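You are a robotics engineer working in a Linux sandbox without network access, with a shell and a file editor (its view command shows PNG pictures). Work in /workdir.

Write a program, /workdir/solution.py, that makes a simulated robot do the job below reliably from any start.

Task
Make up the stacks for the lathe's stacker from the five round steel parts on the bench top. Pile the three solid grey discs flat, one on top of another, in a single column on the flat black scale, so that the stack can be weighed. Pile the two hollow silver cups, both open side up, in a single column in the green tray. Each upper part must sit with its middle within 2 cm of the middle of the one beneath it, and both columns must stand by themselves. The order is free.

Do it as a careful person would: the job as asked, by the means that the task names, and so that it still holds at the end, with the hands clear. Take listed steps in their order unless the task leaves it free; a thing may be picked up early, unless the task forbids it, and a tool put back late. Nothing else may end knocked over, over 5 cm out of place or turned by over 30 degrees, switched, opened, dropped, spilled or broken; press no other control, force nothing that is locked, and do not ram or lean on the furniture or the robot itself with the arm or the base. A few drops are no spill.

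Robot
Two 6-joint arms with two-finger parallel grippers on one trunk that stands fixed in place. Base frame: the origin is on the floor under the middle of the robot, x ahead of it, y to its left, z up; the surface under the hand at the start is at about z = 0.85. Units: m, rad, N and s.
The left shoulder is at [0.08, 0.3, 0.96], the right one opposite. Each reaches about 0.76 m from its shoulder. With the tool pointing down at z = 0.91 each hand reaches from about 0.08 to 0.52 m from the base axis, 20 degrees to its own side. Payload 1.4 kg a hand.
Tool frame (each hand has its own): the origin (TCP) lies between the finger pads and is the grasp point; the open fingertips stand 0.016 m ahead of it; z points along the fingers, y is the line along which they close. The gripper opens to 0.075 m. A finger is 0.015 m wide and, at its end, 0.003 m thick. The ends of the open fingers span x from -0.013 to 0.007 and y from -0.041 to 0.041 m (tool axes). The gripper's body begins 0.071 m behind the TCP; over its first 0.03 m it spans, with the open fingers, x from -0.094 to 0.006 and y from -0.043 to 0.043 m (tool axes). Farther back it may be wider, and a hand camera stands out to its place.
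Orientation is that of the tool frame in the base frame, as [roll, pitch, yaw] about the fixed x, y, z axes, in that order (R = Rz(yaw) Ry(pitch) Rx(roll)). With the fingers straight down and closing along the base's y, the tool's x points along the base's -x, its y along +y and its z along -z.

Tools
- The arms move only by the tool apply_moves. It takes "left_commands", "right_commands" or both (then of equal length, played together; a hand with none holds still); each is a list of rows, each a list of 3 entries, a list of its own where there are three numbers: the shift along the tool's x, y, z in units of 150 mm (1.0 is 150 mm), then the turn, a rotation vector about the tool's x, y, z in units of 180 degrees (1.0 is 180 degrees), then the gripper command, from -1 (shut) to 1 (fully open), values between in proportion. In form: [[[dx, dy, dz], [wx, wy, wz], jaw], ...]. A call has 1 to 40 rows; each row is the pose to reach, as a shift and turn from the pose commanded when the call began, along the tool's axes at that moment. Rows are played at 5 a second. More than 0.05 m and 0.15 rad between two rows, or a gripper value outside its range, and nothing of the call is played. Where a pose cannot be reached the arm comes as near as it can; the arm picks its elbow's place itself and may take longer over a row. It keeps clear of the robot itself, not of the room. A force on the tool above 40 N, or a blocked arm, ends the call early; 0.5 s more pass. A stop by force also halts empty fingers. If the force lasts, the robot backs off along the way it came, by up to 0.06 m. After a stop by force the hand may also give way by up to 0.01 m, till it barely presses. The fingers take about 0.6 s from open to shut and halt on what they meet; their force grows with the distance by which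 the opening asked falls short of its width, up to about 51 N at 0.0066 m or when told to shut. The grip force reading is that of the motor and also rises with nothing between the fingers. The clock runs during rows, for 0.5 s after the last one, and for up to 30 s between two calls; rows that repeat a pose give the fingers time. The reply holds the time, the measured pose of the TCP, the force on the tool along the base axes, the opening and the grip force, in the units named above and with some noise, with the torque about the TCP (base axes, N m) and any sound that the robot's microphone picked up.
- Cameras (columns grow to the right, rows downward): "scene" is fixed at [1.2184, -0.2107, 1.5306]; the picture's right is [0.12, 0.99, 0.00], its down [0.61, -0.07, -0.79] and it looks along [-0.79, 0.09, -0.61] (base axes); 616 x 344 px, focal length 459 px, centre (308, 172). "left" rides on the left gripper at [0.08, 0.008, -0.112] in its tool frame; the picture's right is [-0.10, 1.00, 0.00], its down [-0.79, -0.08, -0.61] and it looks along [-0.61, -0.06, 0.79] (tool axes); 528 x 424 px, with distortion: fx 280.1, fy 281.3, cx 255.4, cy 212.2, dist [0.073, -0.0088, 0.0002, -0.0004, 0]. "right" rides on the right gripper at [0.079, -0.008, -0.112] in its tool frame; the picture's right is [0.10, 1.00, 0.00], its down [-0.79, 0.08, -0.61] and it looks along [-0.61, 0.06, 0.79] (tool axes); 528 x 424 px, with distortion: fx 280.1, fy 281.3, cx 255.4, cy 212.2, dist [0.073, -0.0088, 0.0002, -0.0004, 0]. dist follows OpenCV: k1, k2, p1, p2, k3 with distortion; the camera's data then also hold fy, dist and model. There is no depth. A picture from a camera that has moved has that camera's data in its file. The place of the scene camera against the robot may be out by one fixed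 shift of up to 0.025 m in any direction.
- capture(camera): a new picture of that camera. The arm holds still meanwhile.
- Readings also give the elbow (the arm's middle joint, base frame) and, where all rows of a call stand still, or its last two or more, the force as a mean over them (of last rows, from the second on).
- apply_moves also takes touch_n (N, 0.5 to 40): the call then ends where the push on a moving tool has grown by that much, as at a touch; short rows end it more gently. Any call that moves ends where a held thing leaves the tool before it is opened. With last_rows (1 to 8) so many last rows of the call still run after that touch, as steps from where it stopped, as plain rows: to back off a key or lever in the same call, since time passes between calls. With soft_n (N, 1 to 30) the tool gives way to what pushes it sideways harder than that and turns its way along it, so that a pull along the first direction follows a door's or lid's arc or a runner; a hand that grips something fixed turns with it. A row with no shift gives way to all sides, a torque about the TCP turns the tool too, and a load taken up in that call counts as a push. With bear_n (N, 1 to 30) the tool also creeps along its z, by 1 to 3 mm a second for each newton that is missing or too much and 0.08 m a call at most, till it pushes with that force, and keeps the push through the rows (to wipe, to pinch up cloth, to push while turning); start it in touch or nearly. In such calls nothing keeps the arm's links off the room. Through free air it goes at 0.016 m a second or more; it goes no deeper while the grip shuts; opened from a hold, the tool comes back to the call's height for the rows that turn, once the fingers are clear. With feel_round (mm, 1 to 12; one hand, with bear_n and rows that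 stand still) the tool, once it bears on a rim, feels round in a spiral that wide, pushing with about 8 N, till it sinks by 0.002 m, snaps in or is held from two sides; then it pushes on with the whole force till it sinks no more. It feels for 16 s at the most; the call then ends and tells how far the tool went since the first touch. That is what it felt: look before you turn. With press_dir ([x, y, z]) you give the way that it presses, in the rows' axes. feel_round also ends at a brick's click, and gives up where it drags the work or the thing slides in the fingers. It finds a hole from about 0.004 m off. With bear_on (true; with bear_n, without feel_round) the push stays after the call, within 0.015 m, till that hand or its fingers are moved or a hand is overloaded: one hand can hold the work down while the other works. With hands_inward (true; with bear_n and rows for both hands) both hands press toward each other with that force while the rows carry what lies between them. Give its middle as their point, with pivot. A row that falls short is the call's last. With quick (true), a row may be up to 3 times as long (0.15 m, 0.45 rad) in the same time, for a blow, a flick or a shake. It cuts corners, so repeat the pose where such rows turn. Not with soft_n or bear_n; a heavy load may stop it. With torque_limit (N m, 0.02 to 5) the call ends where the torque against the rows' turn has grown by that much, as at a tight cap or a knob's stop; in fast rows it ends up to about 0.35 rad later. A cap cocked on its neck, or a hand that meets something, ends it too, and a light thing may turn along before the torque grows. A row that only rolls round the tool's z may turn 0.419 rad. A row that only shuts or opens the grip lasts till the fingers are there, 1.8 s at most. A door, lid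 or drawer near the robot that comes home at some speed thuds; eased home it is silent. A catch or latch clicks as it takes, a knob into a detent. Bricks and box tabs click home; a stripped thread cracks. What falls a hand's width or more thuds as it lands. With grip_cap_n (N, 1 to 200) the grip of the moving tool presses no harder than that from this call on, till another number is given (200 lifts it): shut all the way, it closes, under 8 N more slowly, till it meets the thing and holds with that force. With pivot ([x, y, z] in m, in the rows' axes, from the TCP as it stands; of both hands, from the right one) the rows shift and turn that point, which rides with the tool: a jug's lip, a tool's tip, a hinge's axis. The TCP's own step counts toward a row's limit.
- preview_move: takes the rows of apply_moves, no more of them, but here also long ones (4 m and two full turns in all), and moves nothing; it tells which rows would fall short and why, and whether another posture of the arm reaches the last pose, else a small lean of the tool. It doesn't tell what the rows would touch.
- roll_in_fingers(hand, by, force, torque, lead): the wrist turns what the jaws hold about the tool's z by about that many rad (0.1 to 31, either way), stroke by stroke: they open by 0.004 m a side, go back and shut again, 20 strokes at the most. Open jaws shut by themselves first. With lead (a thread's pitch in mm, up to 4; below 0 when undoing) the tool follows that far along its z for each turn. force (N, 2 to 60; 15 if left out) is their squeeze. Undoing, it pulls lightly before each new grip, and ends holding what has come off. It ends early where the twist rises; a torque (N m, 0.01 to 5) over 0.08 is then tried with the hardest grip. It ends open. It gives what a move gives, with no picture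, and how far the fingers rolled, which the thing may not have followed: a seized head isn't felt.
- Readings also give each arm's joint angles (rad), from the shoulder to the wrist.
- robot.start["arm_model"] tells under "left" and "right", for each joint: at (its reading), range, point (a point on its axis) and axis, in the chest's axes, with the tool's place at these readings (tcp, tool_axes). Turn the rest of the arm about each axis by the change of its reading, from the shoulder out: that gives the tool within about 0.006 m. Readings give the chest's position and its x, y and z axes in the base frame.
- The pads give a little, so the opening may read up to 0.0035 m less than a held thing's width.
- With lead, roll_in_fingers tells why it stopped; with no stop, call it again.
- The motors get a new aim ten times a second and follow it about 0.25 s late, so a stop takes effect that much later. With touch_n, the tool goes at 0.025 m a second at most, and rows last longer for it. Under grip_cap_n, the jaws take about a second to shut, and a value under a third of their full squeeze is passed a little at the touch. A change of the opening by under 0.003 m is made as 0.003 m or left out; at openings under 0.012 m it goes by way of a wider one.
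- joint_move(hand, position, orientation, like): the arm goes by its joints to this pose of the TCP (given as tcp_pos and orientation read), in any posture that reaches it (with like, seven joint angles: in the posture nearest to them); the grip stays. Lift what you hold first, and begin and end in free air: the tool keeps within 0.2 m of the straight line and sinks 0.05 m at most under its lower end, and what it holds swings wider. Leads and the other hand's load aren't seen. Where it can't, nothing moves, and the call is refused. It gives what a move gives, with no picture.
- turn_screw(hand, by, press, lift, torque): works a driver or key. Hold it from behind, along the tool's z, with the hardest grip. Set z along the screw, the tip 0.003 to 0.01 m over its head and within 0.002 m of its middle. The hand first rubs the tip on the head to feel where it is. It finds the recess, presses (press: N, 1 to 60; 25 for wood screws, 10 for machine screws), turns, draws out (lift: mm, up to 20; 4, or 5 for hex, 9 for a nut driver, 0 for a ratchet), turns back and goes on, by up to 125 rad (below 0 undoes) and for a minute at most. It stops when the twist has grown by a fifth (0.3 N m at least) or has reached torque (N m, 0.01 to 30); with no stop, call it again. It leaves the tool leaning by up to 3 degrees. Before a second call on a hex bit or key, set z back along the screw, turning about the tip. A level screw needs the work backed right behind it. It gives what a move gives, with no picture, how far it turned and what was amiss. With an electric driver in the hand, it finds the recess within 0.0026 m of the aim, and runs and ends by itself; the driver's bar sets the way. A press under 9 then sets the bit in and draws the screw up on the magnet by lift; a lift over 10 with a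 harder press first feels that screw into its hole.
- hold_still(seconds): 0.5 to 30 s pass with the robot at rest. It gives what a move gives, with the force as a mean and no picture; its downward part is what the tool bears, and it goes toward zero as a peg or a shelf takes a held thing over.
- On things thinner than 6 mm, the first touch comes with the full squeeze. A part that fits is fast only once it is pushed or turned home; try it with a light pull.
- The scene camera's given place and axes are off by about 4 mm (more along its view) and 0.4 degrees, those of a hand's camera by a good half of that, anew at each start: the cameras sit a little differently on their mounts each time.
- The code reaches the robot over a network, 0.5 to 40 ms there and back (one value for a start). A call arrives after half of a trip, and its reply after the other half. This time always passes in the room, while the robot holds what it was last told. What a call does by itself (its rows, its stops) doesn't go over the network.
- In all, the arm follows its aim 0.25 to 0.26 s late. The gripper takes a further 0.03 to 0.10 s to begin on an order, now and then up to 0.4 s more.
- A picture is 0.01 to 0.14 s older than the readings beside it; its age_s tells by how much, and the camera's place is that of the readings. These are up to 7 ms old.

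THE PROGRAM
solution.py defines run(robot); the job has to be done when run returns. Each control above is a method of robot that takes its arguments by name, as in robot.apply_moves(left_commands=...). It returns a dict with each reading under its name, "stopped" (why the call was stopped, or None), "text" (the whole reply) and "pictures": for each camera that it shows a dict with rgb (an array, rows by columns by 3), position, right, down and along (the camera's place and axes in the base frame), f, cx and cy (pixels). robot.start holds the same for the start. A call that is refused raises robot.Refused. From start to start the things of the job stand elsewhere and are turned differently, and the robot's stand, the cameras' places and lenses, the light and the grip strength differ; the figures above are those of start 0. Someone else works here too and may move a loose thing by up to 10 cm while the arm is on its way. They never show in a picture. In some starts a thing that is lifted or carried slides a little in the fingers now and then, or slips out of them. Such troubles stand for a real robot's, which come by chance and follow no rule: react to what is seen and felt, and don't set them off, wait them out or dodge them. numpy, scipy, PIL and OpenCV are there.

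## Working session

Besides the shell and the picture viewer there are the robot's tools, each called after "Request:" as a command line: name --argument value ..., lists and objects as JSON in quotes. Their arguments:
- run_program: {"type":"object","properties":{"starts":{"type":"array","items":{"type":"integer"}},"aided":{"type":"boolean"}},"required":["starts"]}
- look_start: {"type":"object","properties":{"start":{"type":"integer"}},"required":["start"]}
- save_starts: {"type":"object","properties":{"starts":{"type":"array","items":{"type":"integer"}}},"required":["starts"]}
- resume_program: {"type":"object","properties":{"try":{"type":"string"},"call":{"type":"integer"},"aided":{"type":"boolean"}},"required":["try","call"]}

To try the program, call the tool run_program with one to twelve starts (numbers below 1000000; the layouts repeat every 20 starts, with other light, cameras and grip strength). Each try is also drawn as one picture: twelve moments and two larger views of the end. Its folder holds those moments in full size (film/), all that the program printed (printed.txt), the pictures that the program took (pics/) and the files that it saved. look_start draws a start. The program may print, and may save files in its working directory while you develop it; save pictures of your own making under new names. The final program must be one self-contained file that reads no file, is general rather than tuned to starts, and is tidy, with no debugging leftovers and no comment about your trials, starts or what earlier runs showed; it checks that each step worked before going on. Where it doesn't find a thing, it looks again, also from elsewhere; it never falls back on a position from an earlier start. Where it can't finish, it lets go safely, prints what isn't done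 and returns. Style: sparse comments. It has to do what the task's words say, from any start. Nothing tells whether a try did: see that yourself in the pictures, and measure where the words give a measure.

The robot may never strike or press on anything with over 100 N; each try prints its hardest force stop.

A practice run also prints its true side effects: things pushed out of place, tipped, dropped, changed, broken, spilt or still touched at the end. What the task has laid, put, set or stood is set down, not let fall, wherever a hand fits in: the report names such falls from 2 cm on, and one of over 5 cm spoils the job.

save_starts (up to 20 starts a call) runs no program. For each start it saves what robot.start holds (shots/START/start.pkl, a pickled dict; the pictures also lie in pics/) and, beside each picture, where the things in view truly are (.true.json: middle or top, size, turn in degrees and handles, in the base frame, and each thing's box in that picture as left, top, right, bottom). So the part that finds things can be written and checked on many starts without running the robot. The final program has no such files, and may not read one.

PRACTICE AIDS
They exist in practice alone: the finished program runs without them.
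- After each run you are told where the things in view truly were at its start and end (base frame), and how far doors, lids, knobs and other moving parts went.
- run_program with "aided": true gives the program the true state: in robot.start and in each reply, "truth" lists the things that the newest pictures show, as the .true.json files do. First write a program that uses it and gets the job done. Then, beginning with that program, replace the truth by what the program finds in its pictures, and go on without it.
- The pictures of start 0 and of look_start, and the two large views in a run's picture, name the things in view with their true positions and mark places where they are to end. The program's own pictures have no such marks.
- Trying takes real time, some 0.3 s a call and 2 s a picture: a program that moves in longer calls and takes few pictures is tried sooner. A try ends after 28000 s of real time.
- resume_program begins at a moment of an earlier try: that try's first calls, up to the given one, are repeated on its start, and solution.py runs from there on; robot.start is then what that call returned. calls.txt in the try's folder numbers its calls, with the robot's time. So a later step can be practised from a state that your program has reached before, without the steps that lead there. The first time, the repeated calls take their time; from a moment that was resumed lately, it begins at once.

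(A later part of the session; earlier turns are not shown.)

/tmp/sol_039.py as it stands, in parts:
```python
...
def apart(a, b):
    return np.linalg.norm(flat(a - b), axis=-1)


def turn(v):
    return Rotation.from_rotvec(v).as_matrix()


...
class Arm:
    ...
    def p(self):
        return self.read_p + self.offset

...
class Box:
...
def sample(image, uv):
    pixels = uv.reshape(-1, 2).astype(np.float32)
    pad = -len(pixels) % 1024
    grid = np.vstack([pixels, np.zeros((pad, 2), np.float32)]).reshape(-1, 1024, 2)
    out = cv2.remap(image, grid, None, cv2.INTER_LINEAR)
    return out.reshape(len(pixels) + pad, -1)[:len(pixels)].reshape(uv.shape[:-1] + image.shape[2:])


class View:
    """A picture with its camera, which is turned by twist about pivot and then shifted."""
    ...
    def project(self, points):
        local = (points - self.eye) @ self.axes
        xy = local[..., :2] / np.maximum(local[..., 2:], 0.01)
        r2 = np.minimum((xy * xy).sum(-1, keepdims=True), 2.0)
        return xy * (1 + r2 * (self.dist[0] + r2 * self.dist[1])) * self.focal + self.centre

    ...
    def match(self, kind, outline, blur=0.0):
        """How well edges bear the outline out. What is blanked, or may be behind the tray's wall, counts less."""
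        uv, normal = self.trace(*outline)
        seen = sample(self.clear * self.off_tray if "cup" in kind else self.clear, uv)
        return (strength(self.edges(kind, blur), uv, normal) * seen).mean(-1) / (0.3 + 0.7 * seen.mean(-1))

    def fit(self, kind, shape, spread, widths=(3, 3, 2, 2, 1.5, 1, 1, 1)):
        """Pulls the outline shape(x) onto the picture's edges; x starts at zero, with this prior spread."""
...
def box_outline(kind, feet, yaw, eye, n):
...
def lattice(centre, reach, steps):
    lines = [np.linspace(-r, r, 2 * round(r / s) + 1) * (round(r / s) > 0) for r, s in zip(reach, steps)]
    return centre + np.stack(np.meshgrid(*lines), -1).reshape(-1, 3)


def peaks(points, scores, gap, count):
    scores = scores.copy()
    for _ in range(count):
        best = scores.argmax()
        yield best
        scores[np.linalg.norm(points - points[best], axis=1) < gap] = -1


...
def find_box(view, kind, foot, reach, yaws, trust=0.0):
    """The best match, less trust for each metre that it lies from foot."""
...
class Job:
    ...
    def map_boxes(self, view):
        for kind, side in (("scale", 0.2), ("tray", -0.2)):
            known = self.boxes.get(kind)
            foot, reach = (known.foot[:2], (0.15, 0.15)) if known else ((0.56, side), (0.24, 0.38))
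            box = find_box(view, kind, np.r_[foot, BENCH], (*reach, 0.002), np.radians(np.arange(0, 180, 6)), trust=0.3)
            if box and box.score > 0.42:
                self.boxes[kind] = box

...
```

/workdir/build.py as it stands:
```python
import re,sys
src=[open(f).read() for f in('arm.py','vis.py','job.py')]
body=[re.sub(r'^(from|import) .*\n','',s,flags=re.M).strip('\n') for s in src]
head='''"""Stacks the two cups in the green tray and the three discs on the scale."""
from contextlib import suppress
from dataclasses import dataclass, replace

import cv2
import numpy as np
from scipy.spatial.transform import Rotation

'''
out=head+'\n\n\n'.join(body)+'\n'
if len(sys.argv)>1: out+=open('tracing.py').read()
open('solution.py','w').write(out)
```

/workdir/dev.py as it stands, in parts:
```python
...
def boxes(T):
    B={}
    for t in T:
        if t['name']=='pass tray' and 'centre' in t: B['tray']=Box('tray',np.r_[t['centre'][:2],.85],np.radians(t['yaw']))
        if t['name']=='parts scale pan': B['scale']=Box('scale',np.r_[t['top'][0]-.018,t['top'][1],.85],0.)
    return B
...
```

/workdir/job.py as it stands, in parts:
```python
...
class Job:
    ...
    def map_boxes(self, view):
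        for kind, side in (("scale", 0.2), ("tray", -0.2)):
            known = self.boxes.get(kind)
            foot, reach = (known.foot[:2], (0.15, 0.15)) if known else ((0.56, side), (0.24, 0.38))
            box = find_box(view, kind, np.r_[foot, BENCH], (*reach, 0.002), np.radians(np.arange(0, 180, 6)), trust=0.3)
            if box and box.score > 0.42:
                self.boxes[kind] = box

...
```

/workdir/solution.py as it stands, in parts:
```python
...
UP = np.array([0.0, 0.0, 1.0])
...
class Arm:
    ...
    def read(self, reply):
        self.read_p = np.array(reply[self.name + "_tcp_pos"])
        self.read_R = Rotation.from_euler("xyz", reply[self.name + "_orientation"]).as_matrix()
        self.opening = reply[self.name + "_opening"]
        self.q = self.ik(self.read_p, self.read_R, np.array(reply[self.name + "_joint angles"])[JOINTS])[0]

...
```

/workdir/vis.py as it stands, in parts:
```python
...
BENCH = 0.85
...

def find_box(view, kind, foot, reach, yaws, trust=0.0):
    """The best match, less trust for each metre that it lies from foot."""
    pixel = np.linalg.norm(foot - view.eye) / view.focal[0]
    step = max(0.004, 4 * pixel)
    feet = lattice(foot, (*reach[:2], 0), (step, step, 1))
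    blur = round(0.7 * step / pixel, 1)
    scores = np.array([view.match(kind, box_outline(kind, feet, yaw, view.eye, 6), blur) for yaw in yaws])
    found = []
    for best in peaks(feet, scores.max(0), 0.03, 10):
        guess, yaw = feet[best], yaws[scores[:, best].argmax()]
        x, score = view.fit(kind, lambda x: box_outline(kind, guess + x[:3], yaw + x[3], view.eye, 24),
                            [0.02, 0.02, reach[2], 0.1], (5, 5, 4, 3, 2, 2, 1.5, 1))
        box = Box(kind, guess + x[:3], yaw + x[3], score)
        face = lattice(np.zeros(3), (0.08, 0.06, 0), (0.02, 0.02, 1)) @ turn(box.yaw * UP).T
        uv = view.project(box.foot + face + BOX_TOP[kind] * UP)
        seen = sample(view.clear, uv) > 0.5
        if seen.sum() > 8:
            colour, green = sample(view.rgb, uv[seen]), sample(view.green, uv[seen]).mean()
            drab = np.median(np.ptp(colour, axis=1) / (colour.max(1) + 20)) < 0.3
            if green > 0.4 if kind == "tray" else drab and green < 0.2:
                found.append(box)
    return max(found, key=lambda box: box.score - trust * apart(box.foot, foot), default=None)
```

View /workdir/v/t.png

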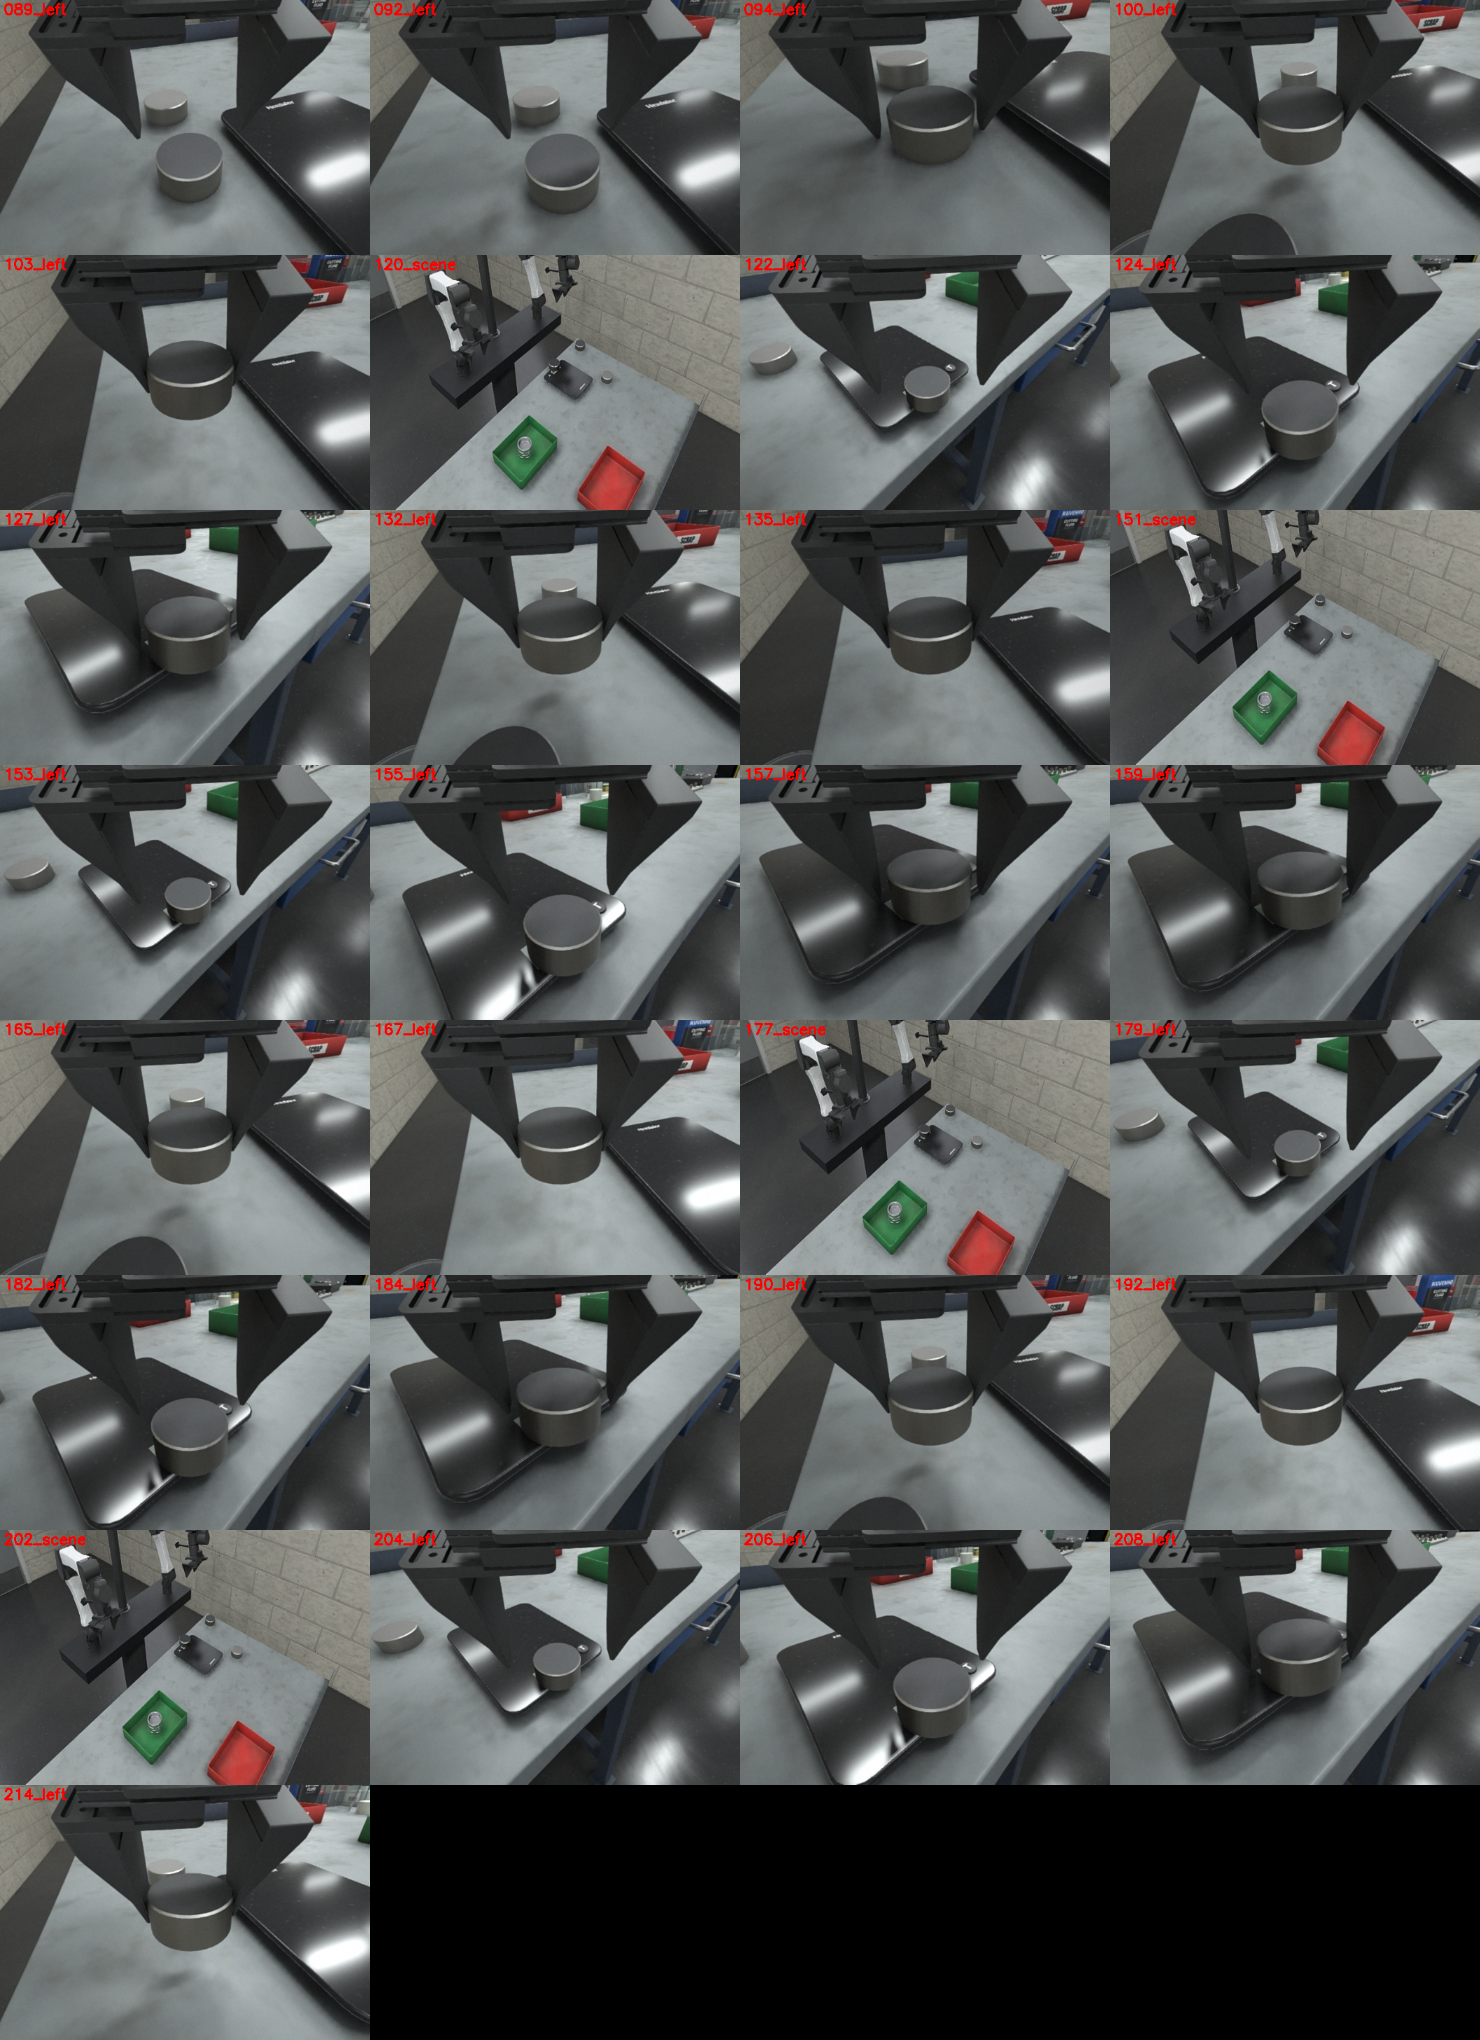

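```bash
cd /workdir && cat > /tmp/box.py <<'EOF'
import sys,json,cv2,numpy as np,glob,importlib.util,os
spec=importlib.util.spec_from_file_location('S',sys.argv[1]); S=importlib.util.module_from_spec(spec); sys.modules['S']=S; spec.loader.exec_module(S)
def pic(f):
    j=json.load(open(f[:-3]+'json')); j['rgb']=cv2.imread(f)[:,:,::-1].copy(); return j
job=S.Job.__new__(S.Job); job.boxes={}; job.map_in_doubt=False
for f in sorted(glob.glob('/workdir/runs/039_start80/pics/*scene.png'))[1:7]:
    v=S.View(pic(f)); job.map_boxes(v)
    b=job.boxes.get('scale')
    t=S.find_box(v,'scale',np.array([.53,.02,.85]),(.03,.03,.002),np.radians([-6,0,6]))
    print(os.path.basename(f),b and (b.foot.round(3),round(np.degrees(b.yaw)),round(b.score,2)),'| true',t and (t.foot.round(3),round(np.degrees(t.yaw)),round(t.score,2)))
f='/workdir/runs/039_start80/pics/011_scene.png'; im=cv2.imread(f); v=S.View(pic(f)); job.boxes={}; job.map_boxes(v); b=job.boxes['scale']
im=cv2.resize(im,None,fx=3,fy=3,interpolation=cv2.INTER_CUBIC)
for u in v.project(S.box_outline('scale',b.foot,b.yaw,v.eye,24)[0]): cv2.circle(im,tuple((3*u+1).round().astype(int).tolist()),1,(0,0,255),-1)
cv2.imwrite('/workdir/v/t.png',im[200:800,600:1500])
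EOF
python /tmp/box.py /tmp/sol_039.py; ls runs/039_start80/pics/*scene.png | wc -l; ls runs/*/pics/*scene.png | wc -l
```

```text
011_scene.png (array([0.525, 0.202, 0.85 ]), -1, 0.57) | true (array([0.544, 0.02 , 0.849]), 2, 0.61)
054_scene.png (array([0.525, 0.202, 0.85 ]), -1, 0.57) | true (array([0.545, 0.019, 0.849]), 2, 0.61)
084_scene.png (array([0.525, 0.202, 0.85 ]), -1, 0.57) | true (array([0.545, 0.019, 0.849]), 2, 0.61)
120_scene.png (array([0.525, 0.202, 0.85 ]), 178, 0.59) | true (array([0.552, 0.018, 0.849]), -2, 0.53)
151_scene.png (array([0.525, 0.202, 0.85 ]), 178, 0.59) | true (array([0.545, 0.019, 0.848]), -1, 0.51)
177_scene.png (array([0.525, 0.202, 0.85 ]), 178, 0.6) | true (array([0.545, 0.019, 0.848]), -1, 0.52)
16
768
```

View /workdir/v/t.png

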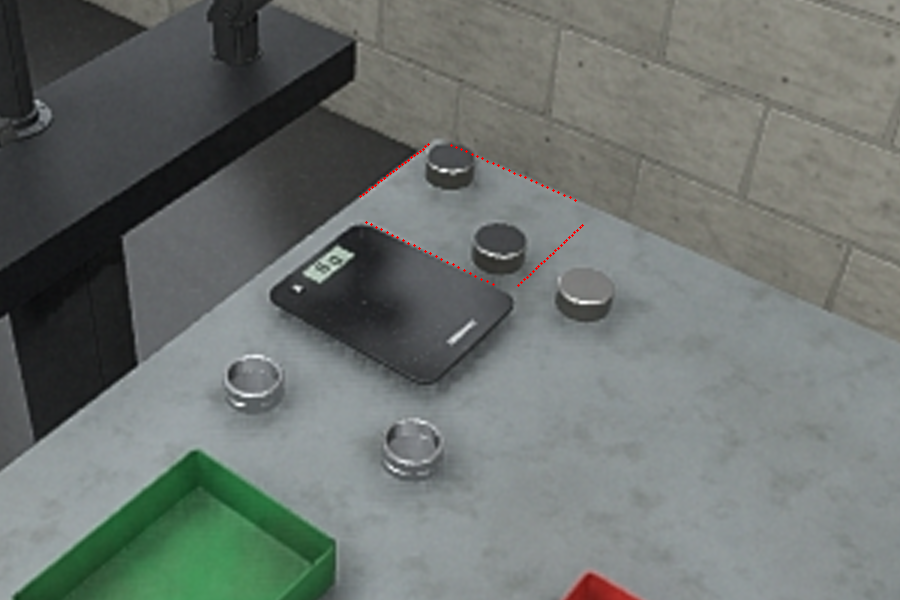

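```bash
cd /workdir && cat > /tmp/cands.py <<'EOF'
import sys,json,cv2,numpy as np,glob,importlib.util,os,re,pickle
from multiprocessing import Pool
cv2.setNumThreads(1)
spec=importlib.util.spec_from_file_location('S','/tmp/sol_039.py'); S=importlib.util.module_from_spec(spec); sys.modules['S']=S; spec.loader.exec_module(S)
def pic(f):
    j=json.load(open(f[:-3]+'json')); j['rgb']=cv2.imread(f)[:,:,::-1].copy(); return j
truth={}
for d in glob.glob('/workdir/shots/*'):
    for f in glob.glob(d+'/pics/*.true.json'):
        T=json.load(open(f)); T=T if isinstance(T,list) else T.get('things',T)
        for t in T:
            if t['name']=='parts scale pan': truth[int(d.split('/')[-1])]=np.array(t.get('top') or t.get('centre'))-[0.018,0,0]
files={}
for d in sorted(glob.glob('/workdir/runs/*_start*')):
    n=int(d.split('start')[-1]); fs=sorted(glob.glob(d+'/pics/01[01]_scene.png'))
    if fs and n%20 in truth: files[n]=fs[0]
def job(n):
    v=S.View(pic(files[n])); kind='scale'; foot=np.array([.56,.2,.85]); yaws=np.radians(np.arange(0,180,6))
    pixel=np.linalg.norm(foot-v.eye)/v.focal[0]; step=max(.004,4*pixel)
    feet=S.lattice(foot,(.24,.38,0),(step,step,1)); blur=round(.7*step/pixel,1)
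    sc=np.array([v.match(kind,S.box_outline(kind,feet,y,v.eye,6),blur) for y in yaws]); out=[]
    for b in S.peaks(feet,sc.max(0),.03,10):
        g,y=feet[b],yaws[sc[:,b].argmax()]
        x,s=v.fit(kind,lambda x:S.box_outline(kind,g+x[:3],y+x[3],v.eye,24),[.02,.02,.002,.1],(5,5,4,3,2,2,1.5,1))
        box=S.Box(kind,g+x[:3],y+x[3],s)
        face=S.lattice(np.zeros(3),(.08,.06,0),(.02,.02,1))@S.turn(box.yaw*S.UP).T
        grey=S.sample(v.rgb,v.project(box.foot+face+.018*S.UP)).mean(-1)
        P,Tn=S.box_outline(kind,box.foot,box.yaw,v.eye,24); o=np.cross(Tn,S.UP)
        gi=S.sample(v.rgb,v.project(P-.012*o)).mean(-1); go=S.sample(v.rgb,v.project(P+.02*o)).mean(-1)
        out.append((S.apart(box.foot,truth[n%20])<.04,round(s,2),round(float(np.median(grey)/np.median(go)),2),round(float((gi<.85*go).mean()),2),box.foot[:2].round(2).tolist()))
    return n,out
with Pool(2) as p: R=p.map(job,sorted(files))
pickle.dump(R,open('/tmp/cands.pkl','wb'))
for n,o in sorted(R,key=lambda r:(r[0]%20,r[0])):
    t=max((c for c in o if c[0]),key=lambda c:c[1],default=None); f=sorted((c for c in o if not c[0]),key=lambda c:-c[1])[:1]
    print(n%20,n,t and t[1:4],[c[1:] for c in f])
EOF
time timeout 400 python /tmp/cands.py
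```

```text
0 20 (0.77, 0.37, 0.99) [(0.57, 1.25, 0.17, [0.48, 0.2])]
0 60 (0.84, 0.32, 0.96) [(0.5, 2.47, 0.1, [0.47, 0.21])]
0 80 (0.58, 0.52, 0.83) [(0.57, 1.34, 0.2, [0.53, 0.2])]
2 22 (0.7, 0.3, 0.89) [(0.44, 1.62, 0.18, [0.5, -0.17])]
2 62 (0.79, 0.3, 0.86) [(0.55, 2.11, 0.12, [0.51, -0.15])]
2 82 (0.77, 0.36, 0.78) [(0.51, 2.01, 0.1, [0.52, -0.16])]
3 23 (0.77, 0.35, 0.92) [(0.62, 0.6, 0.54, [0.31, 0.05])]
3 63 (0.79, 0.39, 0.93) [(0.5, 1.32, 0.09, [0.49, 0.3])]
3 83 (0.73, 0.52, 0.94) [(0.63, 0.61, 0.61, [0.31, 0.24])]
4 24 (0.8, 0.32, 0.98) [(0.61, 1.76, 0.0, [0.43, 0.42])]
4 44 (0.59, 0.37, 0.83) [(0.47, 2.51, 0.0, [0.42, 0.43])]
4 64 (0.48, 0.4, 0.55) [(0.49, 1.52, 0.04, [0.46, 0.45])]
5 65 (0.76, 0.35, 1.0) [(0.45, 0.57, 0.41, [0.35, 0.21])]
6 46 (0.84, 0.3, 1.0) [(0.44, 1.68, 0.0, [0.51, -0.09])]
6 66 (0.75, 0.31, 0.85) [(0.42, 0.39, 0.31, [0.51, 0.02])]
7 27 (0.78, 0.28, 0.91) [(0.46, 1.37, 0.1, [0.51, 0.21])]
7 47 (0.68, 0.29, 0.9) [(0.43, 1.09, 0.0, [0.5, -0.16])]
7 67 (0.78, 0.35, 0.93) [(0.56, 1.42, 0.25, [0.32, 0.24])]
7 87 (0.68, 0.76, 0.5) [(0.6, 1.32, 0.06, [0.53, 0.22])]
8 28 (0.76, 0.28, 0.9) [(0.45, 1.94, 0.12, [0.51, -0.16])]
8 48 (0.73, 0.28, 0.91) [(0.47, 1.71, 0.16, [0.5, -0.15])]
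8 68 (0.75, 0.28, 0.91) [(0.48, 1.93, 0.16, [0.52, -0.15])]
9 49 (0.62, 0.32, 0.88) [(0.45, 1.91, 0.0, [0.53, -0.07])]
9 69 (0.73, 0.3, 1.0) [(0.4, 2.19, 0.01, [0.51, 0.28])]
9 89 (0.72, 0.32, 0.9) [(0.45, 1.42, 0.02, [0.49, -0.09])]
10 50 (0.72, 0.33, 0.9) [(0.49, 1.82, 0.03, [0.52, -0.18])]
10 70 (0.69, 0.41, 1.0) [(0.6, 0.63, 0.6, [0.32, 0.2])]
11 31 (0.71, 0.34, 0.9) [(0.51, 2.68, 0.11, [0.48, 0.32])]
11 51 (0.59, 0.42, 0.74) [(0.5, 1.56, 0.09, [0.5, -0.05])]
11 71 (0.72, 0.31, 0.88) [(0.59, 2.25, 0.04, [0.51, 0.31])]
12 52 (0.71, 0.8, 0.84) [(0.59, 0.56, 0.29, [0.31, 0.13])]
12 72 (0.71, 0.62, 0.94) [(0.54, 0.58, 0.58, [0.31, 0.21])]
13 33 (0.7, 0.39, 0.88) [(0.51, 1.12, 0.14, [0.52, -0.01])]
13 53 (0.78, 0.29, 0.91) [(0.53, 1.48, 0.09, [0.5, -0.01])]
13 73 (0.74, 0.3, 0.97) [(0.5, 1.31, 0.05, [0.51, 0.4])]
14 34 (0.61, 0.31, 1.0) [(0.47, 1.73, 0.0, [0.5, -0.08])]
14 54 (0.72, 0.42, 0.92) [(0.48, 2.26, 0.06, [0.47, -0.09])]
14 74 (0.78, 0.32, 1.0) [(0.46, 1.61, 0.0, [0.47, -0.07])]
15 35 (0.76, 0.27, 0.91) [(0.44, 1.77, 0.14, [0.45, 0.25])]
15 55 (0.5, 0.5, 0.72) [(0.47, 1.26, 0.18, [0.47, 0.25])]
15 75 (0.75, 0.27, 0.9) [(0.43, 1.28, 0.27, [0.45, 0.27])]
16 36 (0.7, 0.28, 0.91) [(0.51, 2.25, 0.14, [0.42, 0.27])]
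16 56 (0.85, 0.32, 0.92) [(0.48, 2.32, 0.07, [0.44, 0.28])]
16 76 (0.68, 0.28, 0.91) [(0.48, 2.47, 0.14, [0.44, 0.27])]
17 37 (0.71, 0.88, 0.53) [(0.51, 1.94, 0.03, [0.5, 0.31])]
17 57 (0.74, 1.02, 0.69) [(0.52, 1.6, 0.2, [0.48, 0.31])]
17 77 (0.75, 0.93, 0.8) [(0.44, nan, 0.25, [0.57, 0.52])]
18 38 (0.72, 0.28, 0.91) [(0.44, 2.08, 0.03, [0.47, -0.12])]
18 58 (0.8, 0.3, 0.92) [(0.52, 1.72, 0.0, [0.43, -0.11])]
18 78 (0.65, 0.34, 0.81) [(0.46, 2.24, 0.01, [0.42, 0.23])]
19 39 (0.82, 0.3, 1.0) [(0.38, 1.09, 0.0, [0.45, -0.14])]
19 59 (0.75, 0.27, 0.9) [(0.48, 0.27, 0.65, [0.58, 0.07])]
19 79 (0.69, 0.38, 0.88) [(0.44, 1.78, 0.11, [0.5, -0.1])]/tmp/cands.py:30: RuntimeWarning: invalid value encountered in scalar divide
  out.append((S.apart(box.foot,truth[n%20])<.04,round(s,2),round(float(np.median(grey)/np.median(go)),2),round(float((gi<.85*go).mean()),2),box.foot[:2].round(2).tolist()))
/tmp/cands.py:30: RuntimeWarning: invalid value encountered in scalar divide
  out.append((S.apart(box.foot,truth[n%20])<.04,round(s,2),round(float(np.median(grey)/np.median(go)),2),round(float((gi<.85*go).mean()),2),box.foot[:2].round(2).tolist()))

real	0m19.336s
user	0m34.872s
sys	0m0.838s
```

```bash
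cd /workdir && python - <<'EOF'
def edit(f,pairs):
    s=open(f).read()
    for a,b in pairs:
        assert s.count(a)==1,(s.count(a),a)
        s=s.replace(a,b)
    open(f,'w').write(s)
edit('vis.py',[('''def find_box(view, kind, foot, reach, yaws, trust=0.0):
''','''def darkness(view, box):
    """The share of its outline along which the box is darker than what lies around it."""
    points, tangents = box_outline(box.kind, box.foot, box.yaw, view.eye, 24)
    inner, outer = (sample(view.rgb, view.project(points + out * np.cross(tangents, UP))).mean(-1)
                    for out in (-0.012, 0.02))
    return (inner < 0.85 * outer).mean()


def find_box(view, kind, foot, reach, yaws, trust=0.0, dark=0.0):
'''),
('drab and green < 0.2:','drab and green < 0.2 and darkness(view, box) >= dark:')])
edit('job.py',[('((0.56, side), (0.24, 0.38))','((0.58, side), (0.2, 0.38))'),
('''            box = find_box(view, kind, np.r_[foot, BENCH], (*reach, 0.002), np.radians(np.arange(0, 180, 6)), trust=0.3)
''','''            box = find_box(view, kind, np.r_[foot, BENCH], (*reach, 0.002), np.radians(np.arange(0, 180, 6)),
                           trust=0.3, dark=0.35)
''')])
EOF
python build.py && cat > /tmp/allbox.py <<'EOF'
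import sys,json,cv2,numpy as np,glob,importlib.util,os
from multiprocessing import Pool
cv2.setNumThreads(1)
def load(n,p):
    spec=importlib.util.spec_from_file_location(n,p); S=importlib.util.module_from_spec(spec); sys.modules[n]=S; spec.loader.exec_module(S); return S
OLD,NEW=load('OLD','/tmp/sol_039.py'),load('NEW','/workdir/solution.py')
def pic(f):
    j=json.load(open(f[:-3]+'json')); j['rgb']=cv2.imread(f)[:,:,::-1].copy(); return j
truth={}
for d in glob.glob('/workdir/shots/*'):
    for f in glob.glob(d+'/pics/*.true.json'):
        T=json.load(open(f)); T=T if isinstance(T,list) else T.get('things',T)
        for t in T:
            if t['name']=='parts scale pan': truth[int(d.split('/')[-1]),'scale']=np.array(t.get('top') or t.get('centre'))-[0.018,0,0]
            if t['name']=='pass tray': truth[int(d.split('/')[-1]),'tray']=np.array(t.get('top') or t.get('centre'))
runs={}
for d in sorted(glob.glob('/workdir/runs/*_start*')):
    n=int(d.split('start')[-1]); fs=sorted(glob.glob(d+'/pics/*_scene.png'))[1:]
    if fs and os.path.basename(fs[0])[:3] in('010','011') and len(fs)>=len(runs.get(n,[])) and '034_start69' not in d: runs[n]=fs[:7]
def job(n):
    out=[]
    for S in (OLD,NEW):
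        j=S.Job.__new__(S.Job); j.boxes={}; bad=[]
        for i,f in enumerate(runs[n]):
            j.map_boxes(S.View(pic(f)))
            for k in('scale','tray'):
                b=j.boxes.get(k)
                if (n%20,k) in truth and (not b or S.apart(b.foot,truth[n%20,k])>.04): bad.append((i,k,b and b.foot[:2].round(2).tolist()))
        out.append(bad)
    return n,len(runs[n]),out
with Pool(2) as p: R=p.map(job,sorted(runs),1)
print(len(R),'starts',sum(r[1] for r in R),'pictures')
for n,_,(a,b) in R:
    if a or b: print(n,'old',len(a),a[:1],'new',len(b),b[:2])
EOF
time timeout 550 python /tmp/allbox.py
```

```text
53 starts 329 pictures
27 old 5 [(2, 'tray', [0.5, -0.56])] new 5 [(2, 'tray', [0.5, -0.56]), (3, 'tray', [0.5, -0.56])]
31 old 3 [(1, 'tray', [0.49, -0.25])] new 3 [(1, 'tray', [0.49, -0.25]), (2, 'tray', [0.49, -0.24])]
44 old 6 [(0, 'tray', None)] new 6 [(0, 'tray', None), (1, 'tray', None)]
80 old 7 [(0, 'scale', [0.53, 0.2])] new 0 []
real	3m45.528s
user	7m4.175s
sys	0m6.122s
```

Request:
run_program --starts '[80,84,85,86,88,100]'

```text
start 80: the program ran to its end; ended at 260 s after 140 calls; force stops 0; side effects: none; picture: runs/040_start80/film.png
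truly, at the start (base frame, m): steel billet middle [0.572, 0.166, 0.864], turned -173.0 degrees; parts scale pan top [0.548, 0.02, 0.868], turned -90.0 degrees; steel billet middle [0.686, 0.159, 0.864], turned -104.0 degrees; steel billet middle [0.439, 0.261, 0.864], turned -125.0 degrees; turned bearing cup middle [0.499, -0.168, 0.863], turned 110.0 degrees; pass tray top [0.621, -0.403, 0.854], turned -91.0 degrees; turned bearing cup middle [0.673, -0.139, 0.863], turned 62.0 degrees; pass tray middle [0.621, -0.403, 0.877], turned -91.0 degrees; left bench drawer middle [0.582, -0.524, 0.713], slid to 0.0 (shut 0.0, open 0.38); parts scale middle [0.53, 0.02, 0.859], turned -90.0 degrees
truly, at the end (base frame, m): steel billet middle [0.533, 0.017, 0.882], turned -149.0 degrees; parts scale pan top [0.548, 0.02, 0.868], turned -90.0 degrees; steel billet middle [0.53, 0.017, 0.91], turned 170.0 degrees; steel billet middle [0.527, 0.018, 0.938], turned -123.0 degrees; turned bearing cup middle [0.612, -0.407, 0.867], turned 83.0 degrees; pass tray top [0.621, -0.403, 0.854], turned -91.0 degrees; turned bearing cup middle [0.615, -0.408, 0.894], turned 36.0 degrees; parts scale tare button middle [0.444, -0.035, 0.869], slid to -0.0 (shut 0.0, open 0.002); pass tray middle [0.621, -0.403, 0.877], turned -91.0 degrees
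truly, parts that move: left bench drawer slides from 0 (shut) to 380 (open) mm: 0 at the start, 0 to 0 on the way, 0 at the end; parts scale tare button slides from 0 (shut) to 2 (open) mm: -0 at the start, -0 to -0 on the way, -0 at the end
Both columns stand.

start 84: the program ran to its end; ended at 267 s after 154 calls; force stops 0; side effects: none; picture: runs/040_start84/film.png
truly, at the start (base frame, m): steel billet middle [0.486, 0.425, 0.864], turned -104.0 degrees; parts scale pan top [0.498, 0.22, 0.868], turned -90.0 degrees; steel billet middle [0.596, 0.354, 0.864], turned -97.0 degrees; steel billet middle [0.573, 0.48, 0.864], turned 92.0 degrees; turned bearing cup middle [0.447, -0.018, 0.863], turned 154.0 degrees; pass tray top [0.439, -0.301, 0.854], turned 174.0 degrees; turned bearing cup middle [0.6, -0.038, 0.863], turned -91.0 degrees; pass tray middle [0.439, -0.301, 0.877], turned 174.0 degrees; left bench drawer middle [0.532, -0.324, 0.713], slid to 0.0 (shut 0.0, open 0.38)
truly, at the end (base frame, m): steel billet middle [0.479, 0.219, 0.882], turned -129.0 degrees; steel billet middle [0.476, 0.219, 0.91], turned -129.0 degrees; steel billet middle [0.475, 0.217, 0.938], turned 61.0 degrees; turned bearing cup middle [0.432, -0.302, 0.867], turned 118.0 degrees; turned bearing cup middle [0.431, -0.303, 0.894], turned -117.0 degrees; pass tray middle [0.439, -0.301, 0.877], turned 175.0 degrees; parts scale tare button middle [0.394, 0.165, 0.869], slid to -0.0 (shut 0.0, open 0.002); parts scale middle [0.48, 0.22, 0.859], turned -90.0 degrees; left bench drawer middle [0.532, -0.324, 0.713], slid to 0.0 (shut 0.0, open 0.38)
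truly, parts that move: left bench drawer slides from 0 (shut) to 380 (open) mm: 0 at the start, 0 to 0 on the way, 0 at the end; parts scale tare button slides from 0 (shut) to 2 (open) mm: -0 at the start, -0 to -0 on the way, -0 at the end
Both columns stand.

start 85: the program ran to its end; ended at 267 s after 143 calls; force stops 0; side effects: none; picture: runs/040_start85/film.png
truly, at the start (base frame, m): steel billet middle [0.425, 0.2, 0.864], turned -21.0 degrees; parts scale pan top [0.548, 0.02, 0.868], turned -90.0 degrees; steel billet middle [0.714, 0.144, 0.864], turned -130.0 degrees; steel billet middle [0.546, 0.29, 0.864], turned -136.0 degrees; turned bearing cup middle [0.438, -0.125, 0.863], turned 133.0 degrees; pass tray top [0.482, -0.426, 0.854], turned -35.0 degrees; turned bearing cup middle [0.638, -0.241, 0.863], turned 90.0 degrees; pass tray middle [0.482, -0.426, 0.877], turned -35.0 degrees; parts scale middle [0.53, 0.02, 0.859], turned -90.0 degrees; left bench drawer middle [0.582, -0.524, 0.713], slid to 0.0 (shut 0.0, open 0.38)
truly, at the end (base frame, m): steel billet middle [0.533, 0.017, 0.882], turned -35.0 degrees; parts scale pan top [0.548, 0.02, 0.868], turned -90.0 degrees; steel billet middle [0.529, 0.018, 0.91], turned -165.0 degrees; steel billet middle [0.531, 0.016, 0.938], turned -147.0 degrees; turned bearing cup middle [0.485, -0.432, 0.867], turned 91.0 degrees; pass tray top [0.482, -0.426, 0.854], turned -35.0 degrees; turned bearing cup middle [0.486, -0.433, 0.894], turned 78.0 degrees; pass tray middle [0.482, -0.426, 0.877], turned -35.0 degrees; parts scale tare button middle [0.444, -0.035, 0.869], slid to -0.0 (shut 0.0, open 0.002)
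truly, parts that move: left bench drawer slides from 0 (shut) to 380 (open) mm: 0 at the start, 0 to 0 on the way, 0 at the end; parts scale tare button slides from 0 (shut) to 2 (open) mm: -0 at the start, -0 to -0 on the way, -0 at the end
Trying again: the cup is not where it was
Both columns stand.

start 86: the program ran to its end; ended at 261 s after 143 calls; force stops 0; side effects: none; picture: runs/040_start86/film.png
truly, at the start (base frame, m): steel billet middle [0.417, 0.238, 0.864], turned -171.0 degrees; parts scale pan top [0.548, 0.07, 0.868], turned -90.0 degrees; steel billet middle [0.641, 0.309, 0.864], turned -149.0 degrees; steel billet middle [0.497, 0.341, 0.864], turned 98.0 degrees; turned bearing cup middle [0.434, -0.128, 0.863], turned -27.0 degrees; pass tray top [0.602, -0.376, 0.854], turned 139.0 degrees; turned bearing cup middle [0.604, -0.089, 0.863], turned 60.0 degrees; pass tray middle [0.602, -0.376, 0.877], turned 139.0 degrees; left bench drawer middle [0.582, -0.474, 0.713], slid to 0.0 (shut 0.0, open 0.38); parts scale middle [0.53, 0.07, 0.859], turned -90.0 degrees
truly, at the end (base frame, m): steel billet middle [0.531, 0.069, 0.882], turned 174.0 degrees; parts scale pan top [0.548, 0.07, 0.868], turned -90.0 degrees; steel billet middle [0.527, 0.069, 0.91], turned 69.0 degrees; steel billet middle [0.522, 0.069, 0.938], turned -177.0 degrees; turned bearing cup middle [0.605, -0.382, 0.867], turned -60.0 degrees; pass tray top [0.602, -0.376, 0.854], turned 139.0 degrees; turned bearing cup middle [0.607, -0.384, 0.894], turned 34.0 degrees; parts scale tare button middle [0.444, 0.015, 0.869], slid to -0.0 (shut 0.0, open 0.002); pass tray middle [0.602, -0.376, 0.877], turned 139.0 degrees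; parts scale middle [0.53, 0.07, 0.859], turned -90.0 degrees
truly, parts that move: left bench drawer slides from 0 (shut) to 380 (open) mm: 0 at the start, 0 to 0 on the way, 0 at the end; parts scale tare button slides from 0 (shut) to 2 (open) mm: -0 at the start, -0 to -0 on the way, -0 at the end
Trying again: the disc is not where it was
Both columns stand.

start 88: the program ran to its end; ended at 272 s after 154 calls; force stops 0; side effects: none; picture: runs/040_start88/film.png
truly, at the start (base frame, m): steel billet middle [0.497, 0.172, 0.864], turned -73.0 degrees; parts scale pan top [0.548, 0.02, 0.868], turned -90.0 degrees; steel billet middle [0.599, 0.181, 0.864], turned -43.0 degrees; steel billet middle [0.46, 0.282, 0.864], turned -40.0 degrees; turned bearing cup middle [0.478, -0.259, 0.863], turned 140.0 degrees; pass tray top [0.627, -0.476, 0.854], turned 30.0 degrees; turned bearing cup middle [0.587, -0.149, 0.863], turned 133.0 degrees; parts scale tare button middle [0.444, -0.035, 0.869], slid to -0.0 (shut 0.0, open 0.002); pass tray middle [0.627, -0.476, 0.877], turned 30.0 degrees; parts scale middle [0.53, 0.02, 0.859], turned -90.0 degrees; left bench drawer middle [0.582, -0.524, 0.713], slid to 0.0 (shut 0.0, open 0.38)
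truly, at the end (base frame, m): steel billet middle [0.525, 0.021, 0.882], turned -12.0 degrees; parts scale pan top [0.548, 0.02, 0.868], turned -90.0 degrees; steel billet middle [0.521, 0.023, 0.91], turned -87.0 degrees; steel billet middle [0.517, 0.026, 0.938], turned -60.0 degrees; turned bearing cup middle [0.606, -0.468, 0.867], turned 102.0 degrees; pass tray top [0.627, -0.476, 0.854], turned 30.0 degrees; turned bearing cup middle [0.607, -0.47, 0.894], turned 99.0 degrees; parts scale tare button middle [0.444, -0.035, 0.869], slid to -0.0 (shut 0.0, open 0.002)
truly, parts that move: parts scale tare button slides from 0 (shut) to 2 (open) mm: -0 at the start, -0 to -0 on the way, -0 at the end; left bench drawer slides from 0 (shut) to 380 (open) mm: 0 at the start, 0 to 0 on the way, 0 at the end
Trying again: the disc is not where it was
Both columns stand.

start 100: the program ran to its end; ended at 283 s after 156 calls; force stops 0; side effects: none; picture: runs/040_start100/film.png
truly, at the start (base frame, m): steel billet middle [0.572, 0.166, 0.864], turned -173.0 degrees; parts scale pan top [0.548, 0.02, 0.868], turned -90.0 degrees; steel billet middle [0.686, 0.159, 0.864], turned -104.0 degrees; steel billet middle [0.439, 0.261, 0.864], turned -125.0 degrees; turned bearing cup middle [0.499, -0.168, 0.863], turned 110.0 degrees; pass tray top [0.621, -0.403, 0.854], turned -91.0 degrees; turned bearing cup middle [0.673, -0.139, 0.863], turned 62.0 degrees; pass tray middle [0.621, -0.403, 0.877], turned -91.0 degrees; parts scale tare button middle [0.444, -0.035, 0.869], slid to -0.0 (shut 0.0, open 0.002); left bench drawer middle [0.582, -0.524, 0.713], slid to 0.0 (shut 0.0, open 0.38); parts scale middle [0.53,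 0.02, 0.859], turned -90.0 degrees
truly, at the end (base frame, m): steel billet middle [0.528, 0.017, 0.882], turned -147.0 degrees; parts scale pan top [0.548, 0.02, 0.868], turned -90.0 degrees; steel billet middle [0.522, 0.02, 0.91], turned 170.0 degrees; steel billet middle [0.521, 0.02, 0.938], turned -124.0 degrees; turned bearing cup middle [0.614, -0.405, 0.867], turned 85.0 degrees; pass tray top [0.621, -0.403, 0.854], turned -91.0 degrees; turned bearing cup middle [0.614, -0.406, 0.894], turned 37.0 degrees; parts scale tare button middle [0.444, -0.035, 0.869], slid to -0.0 (shut 0.0, open 0.002); pass tray middle [0.621, -0.403, 0.877], turned -91.0 degrees
truly, parts that move: parts scale tare button slides from 0 (shut) to 2 (open) mm: -0 at the start, -0 to -0 on the way, -0 at the end; left bench drawer slides from 0 (shut) to 380 (open) mm: 0 at the start, 0 to 0 on the way, 0 at the end
Both columns stand.
```

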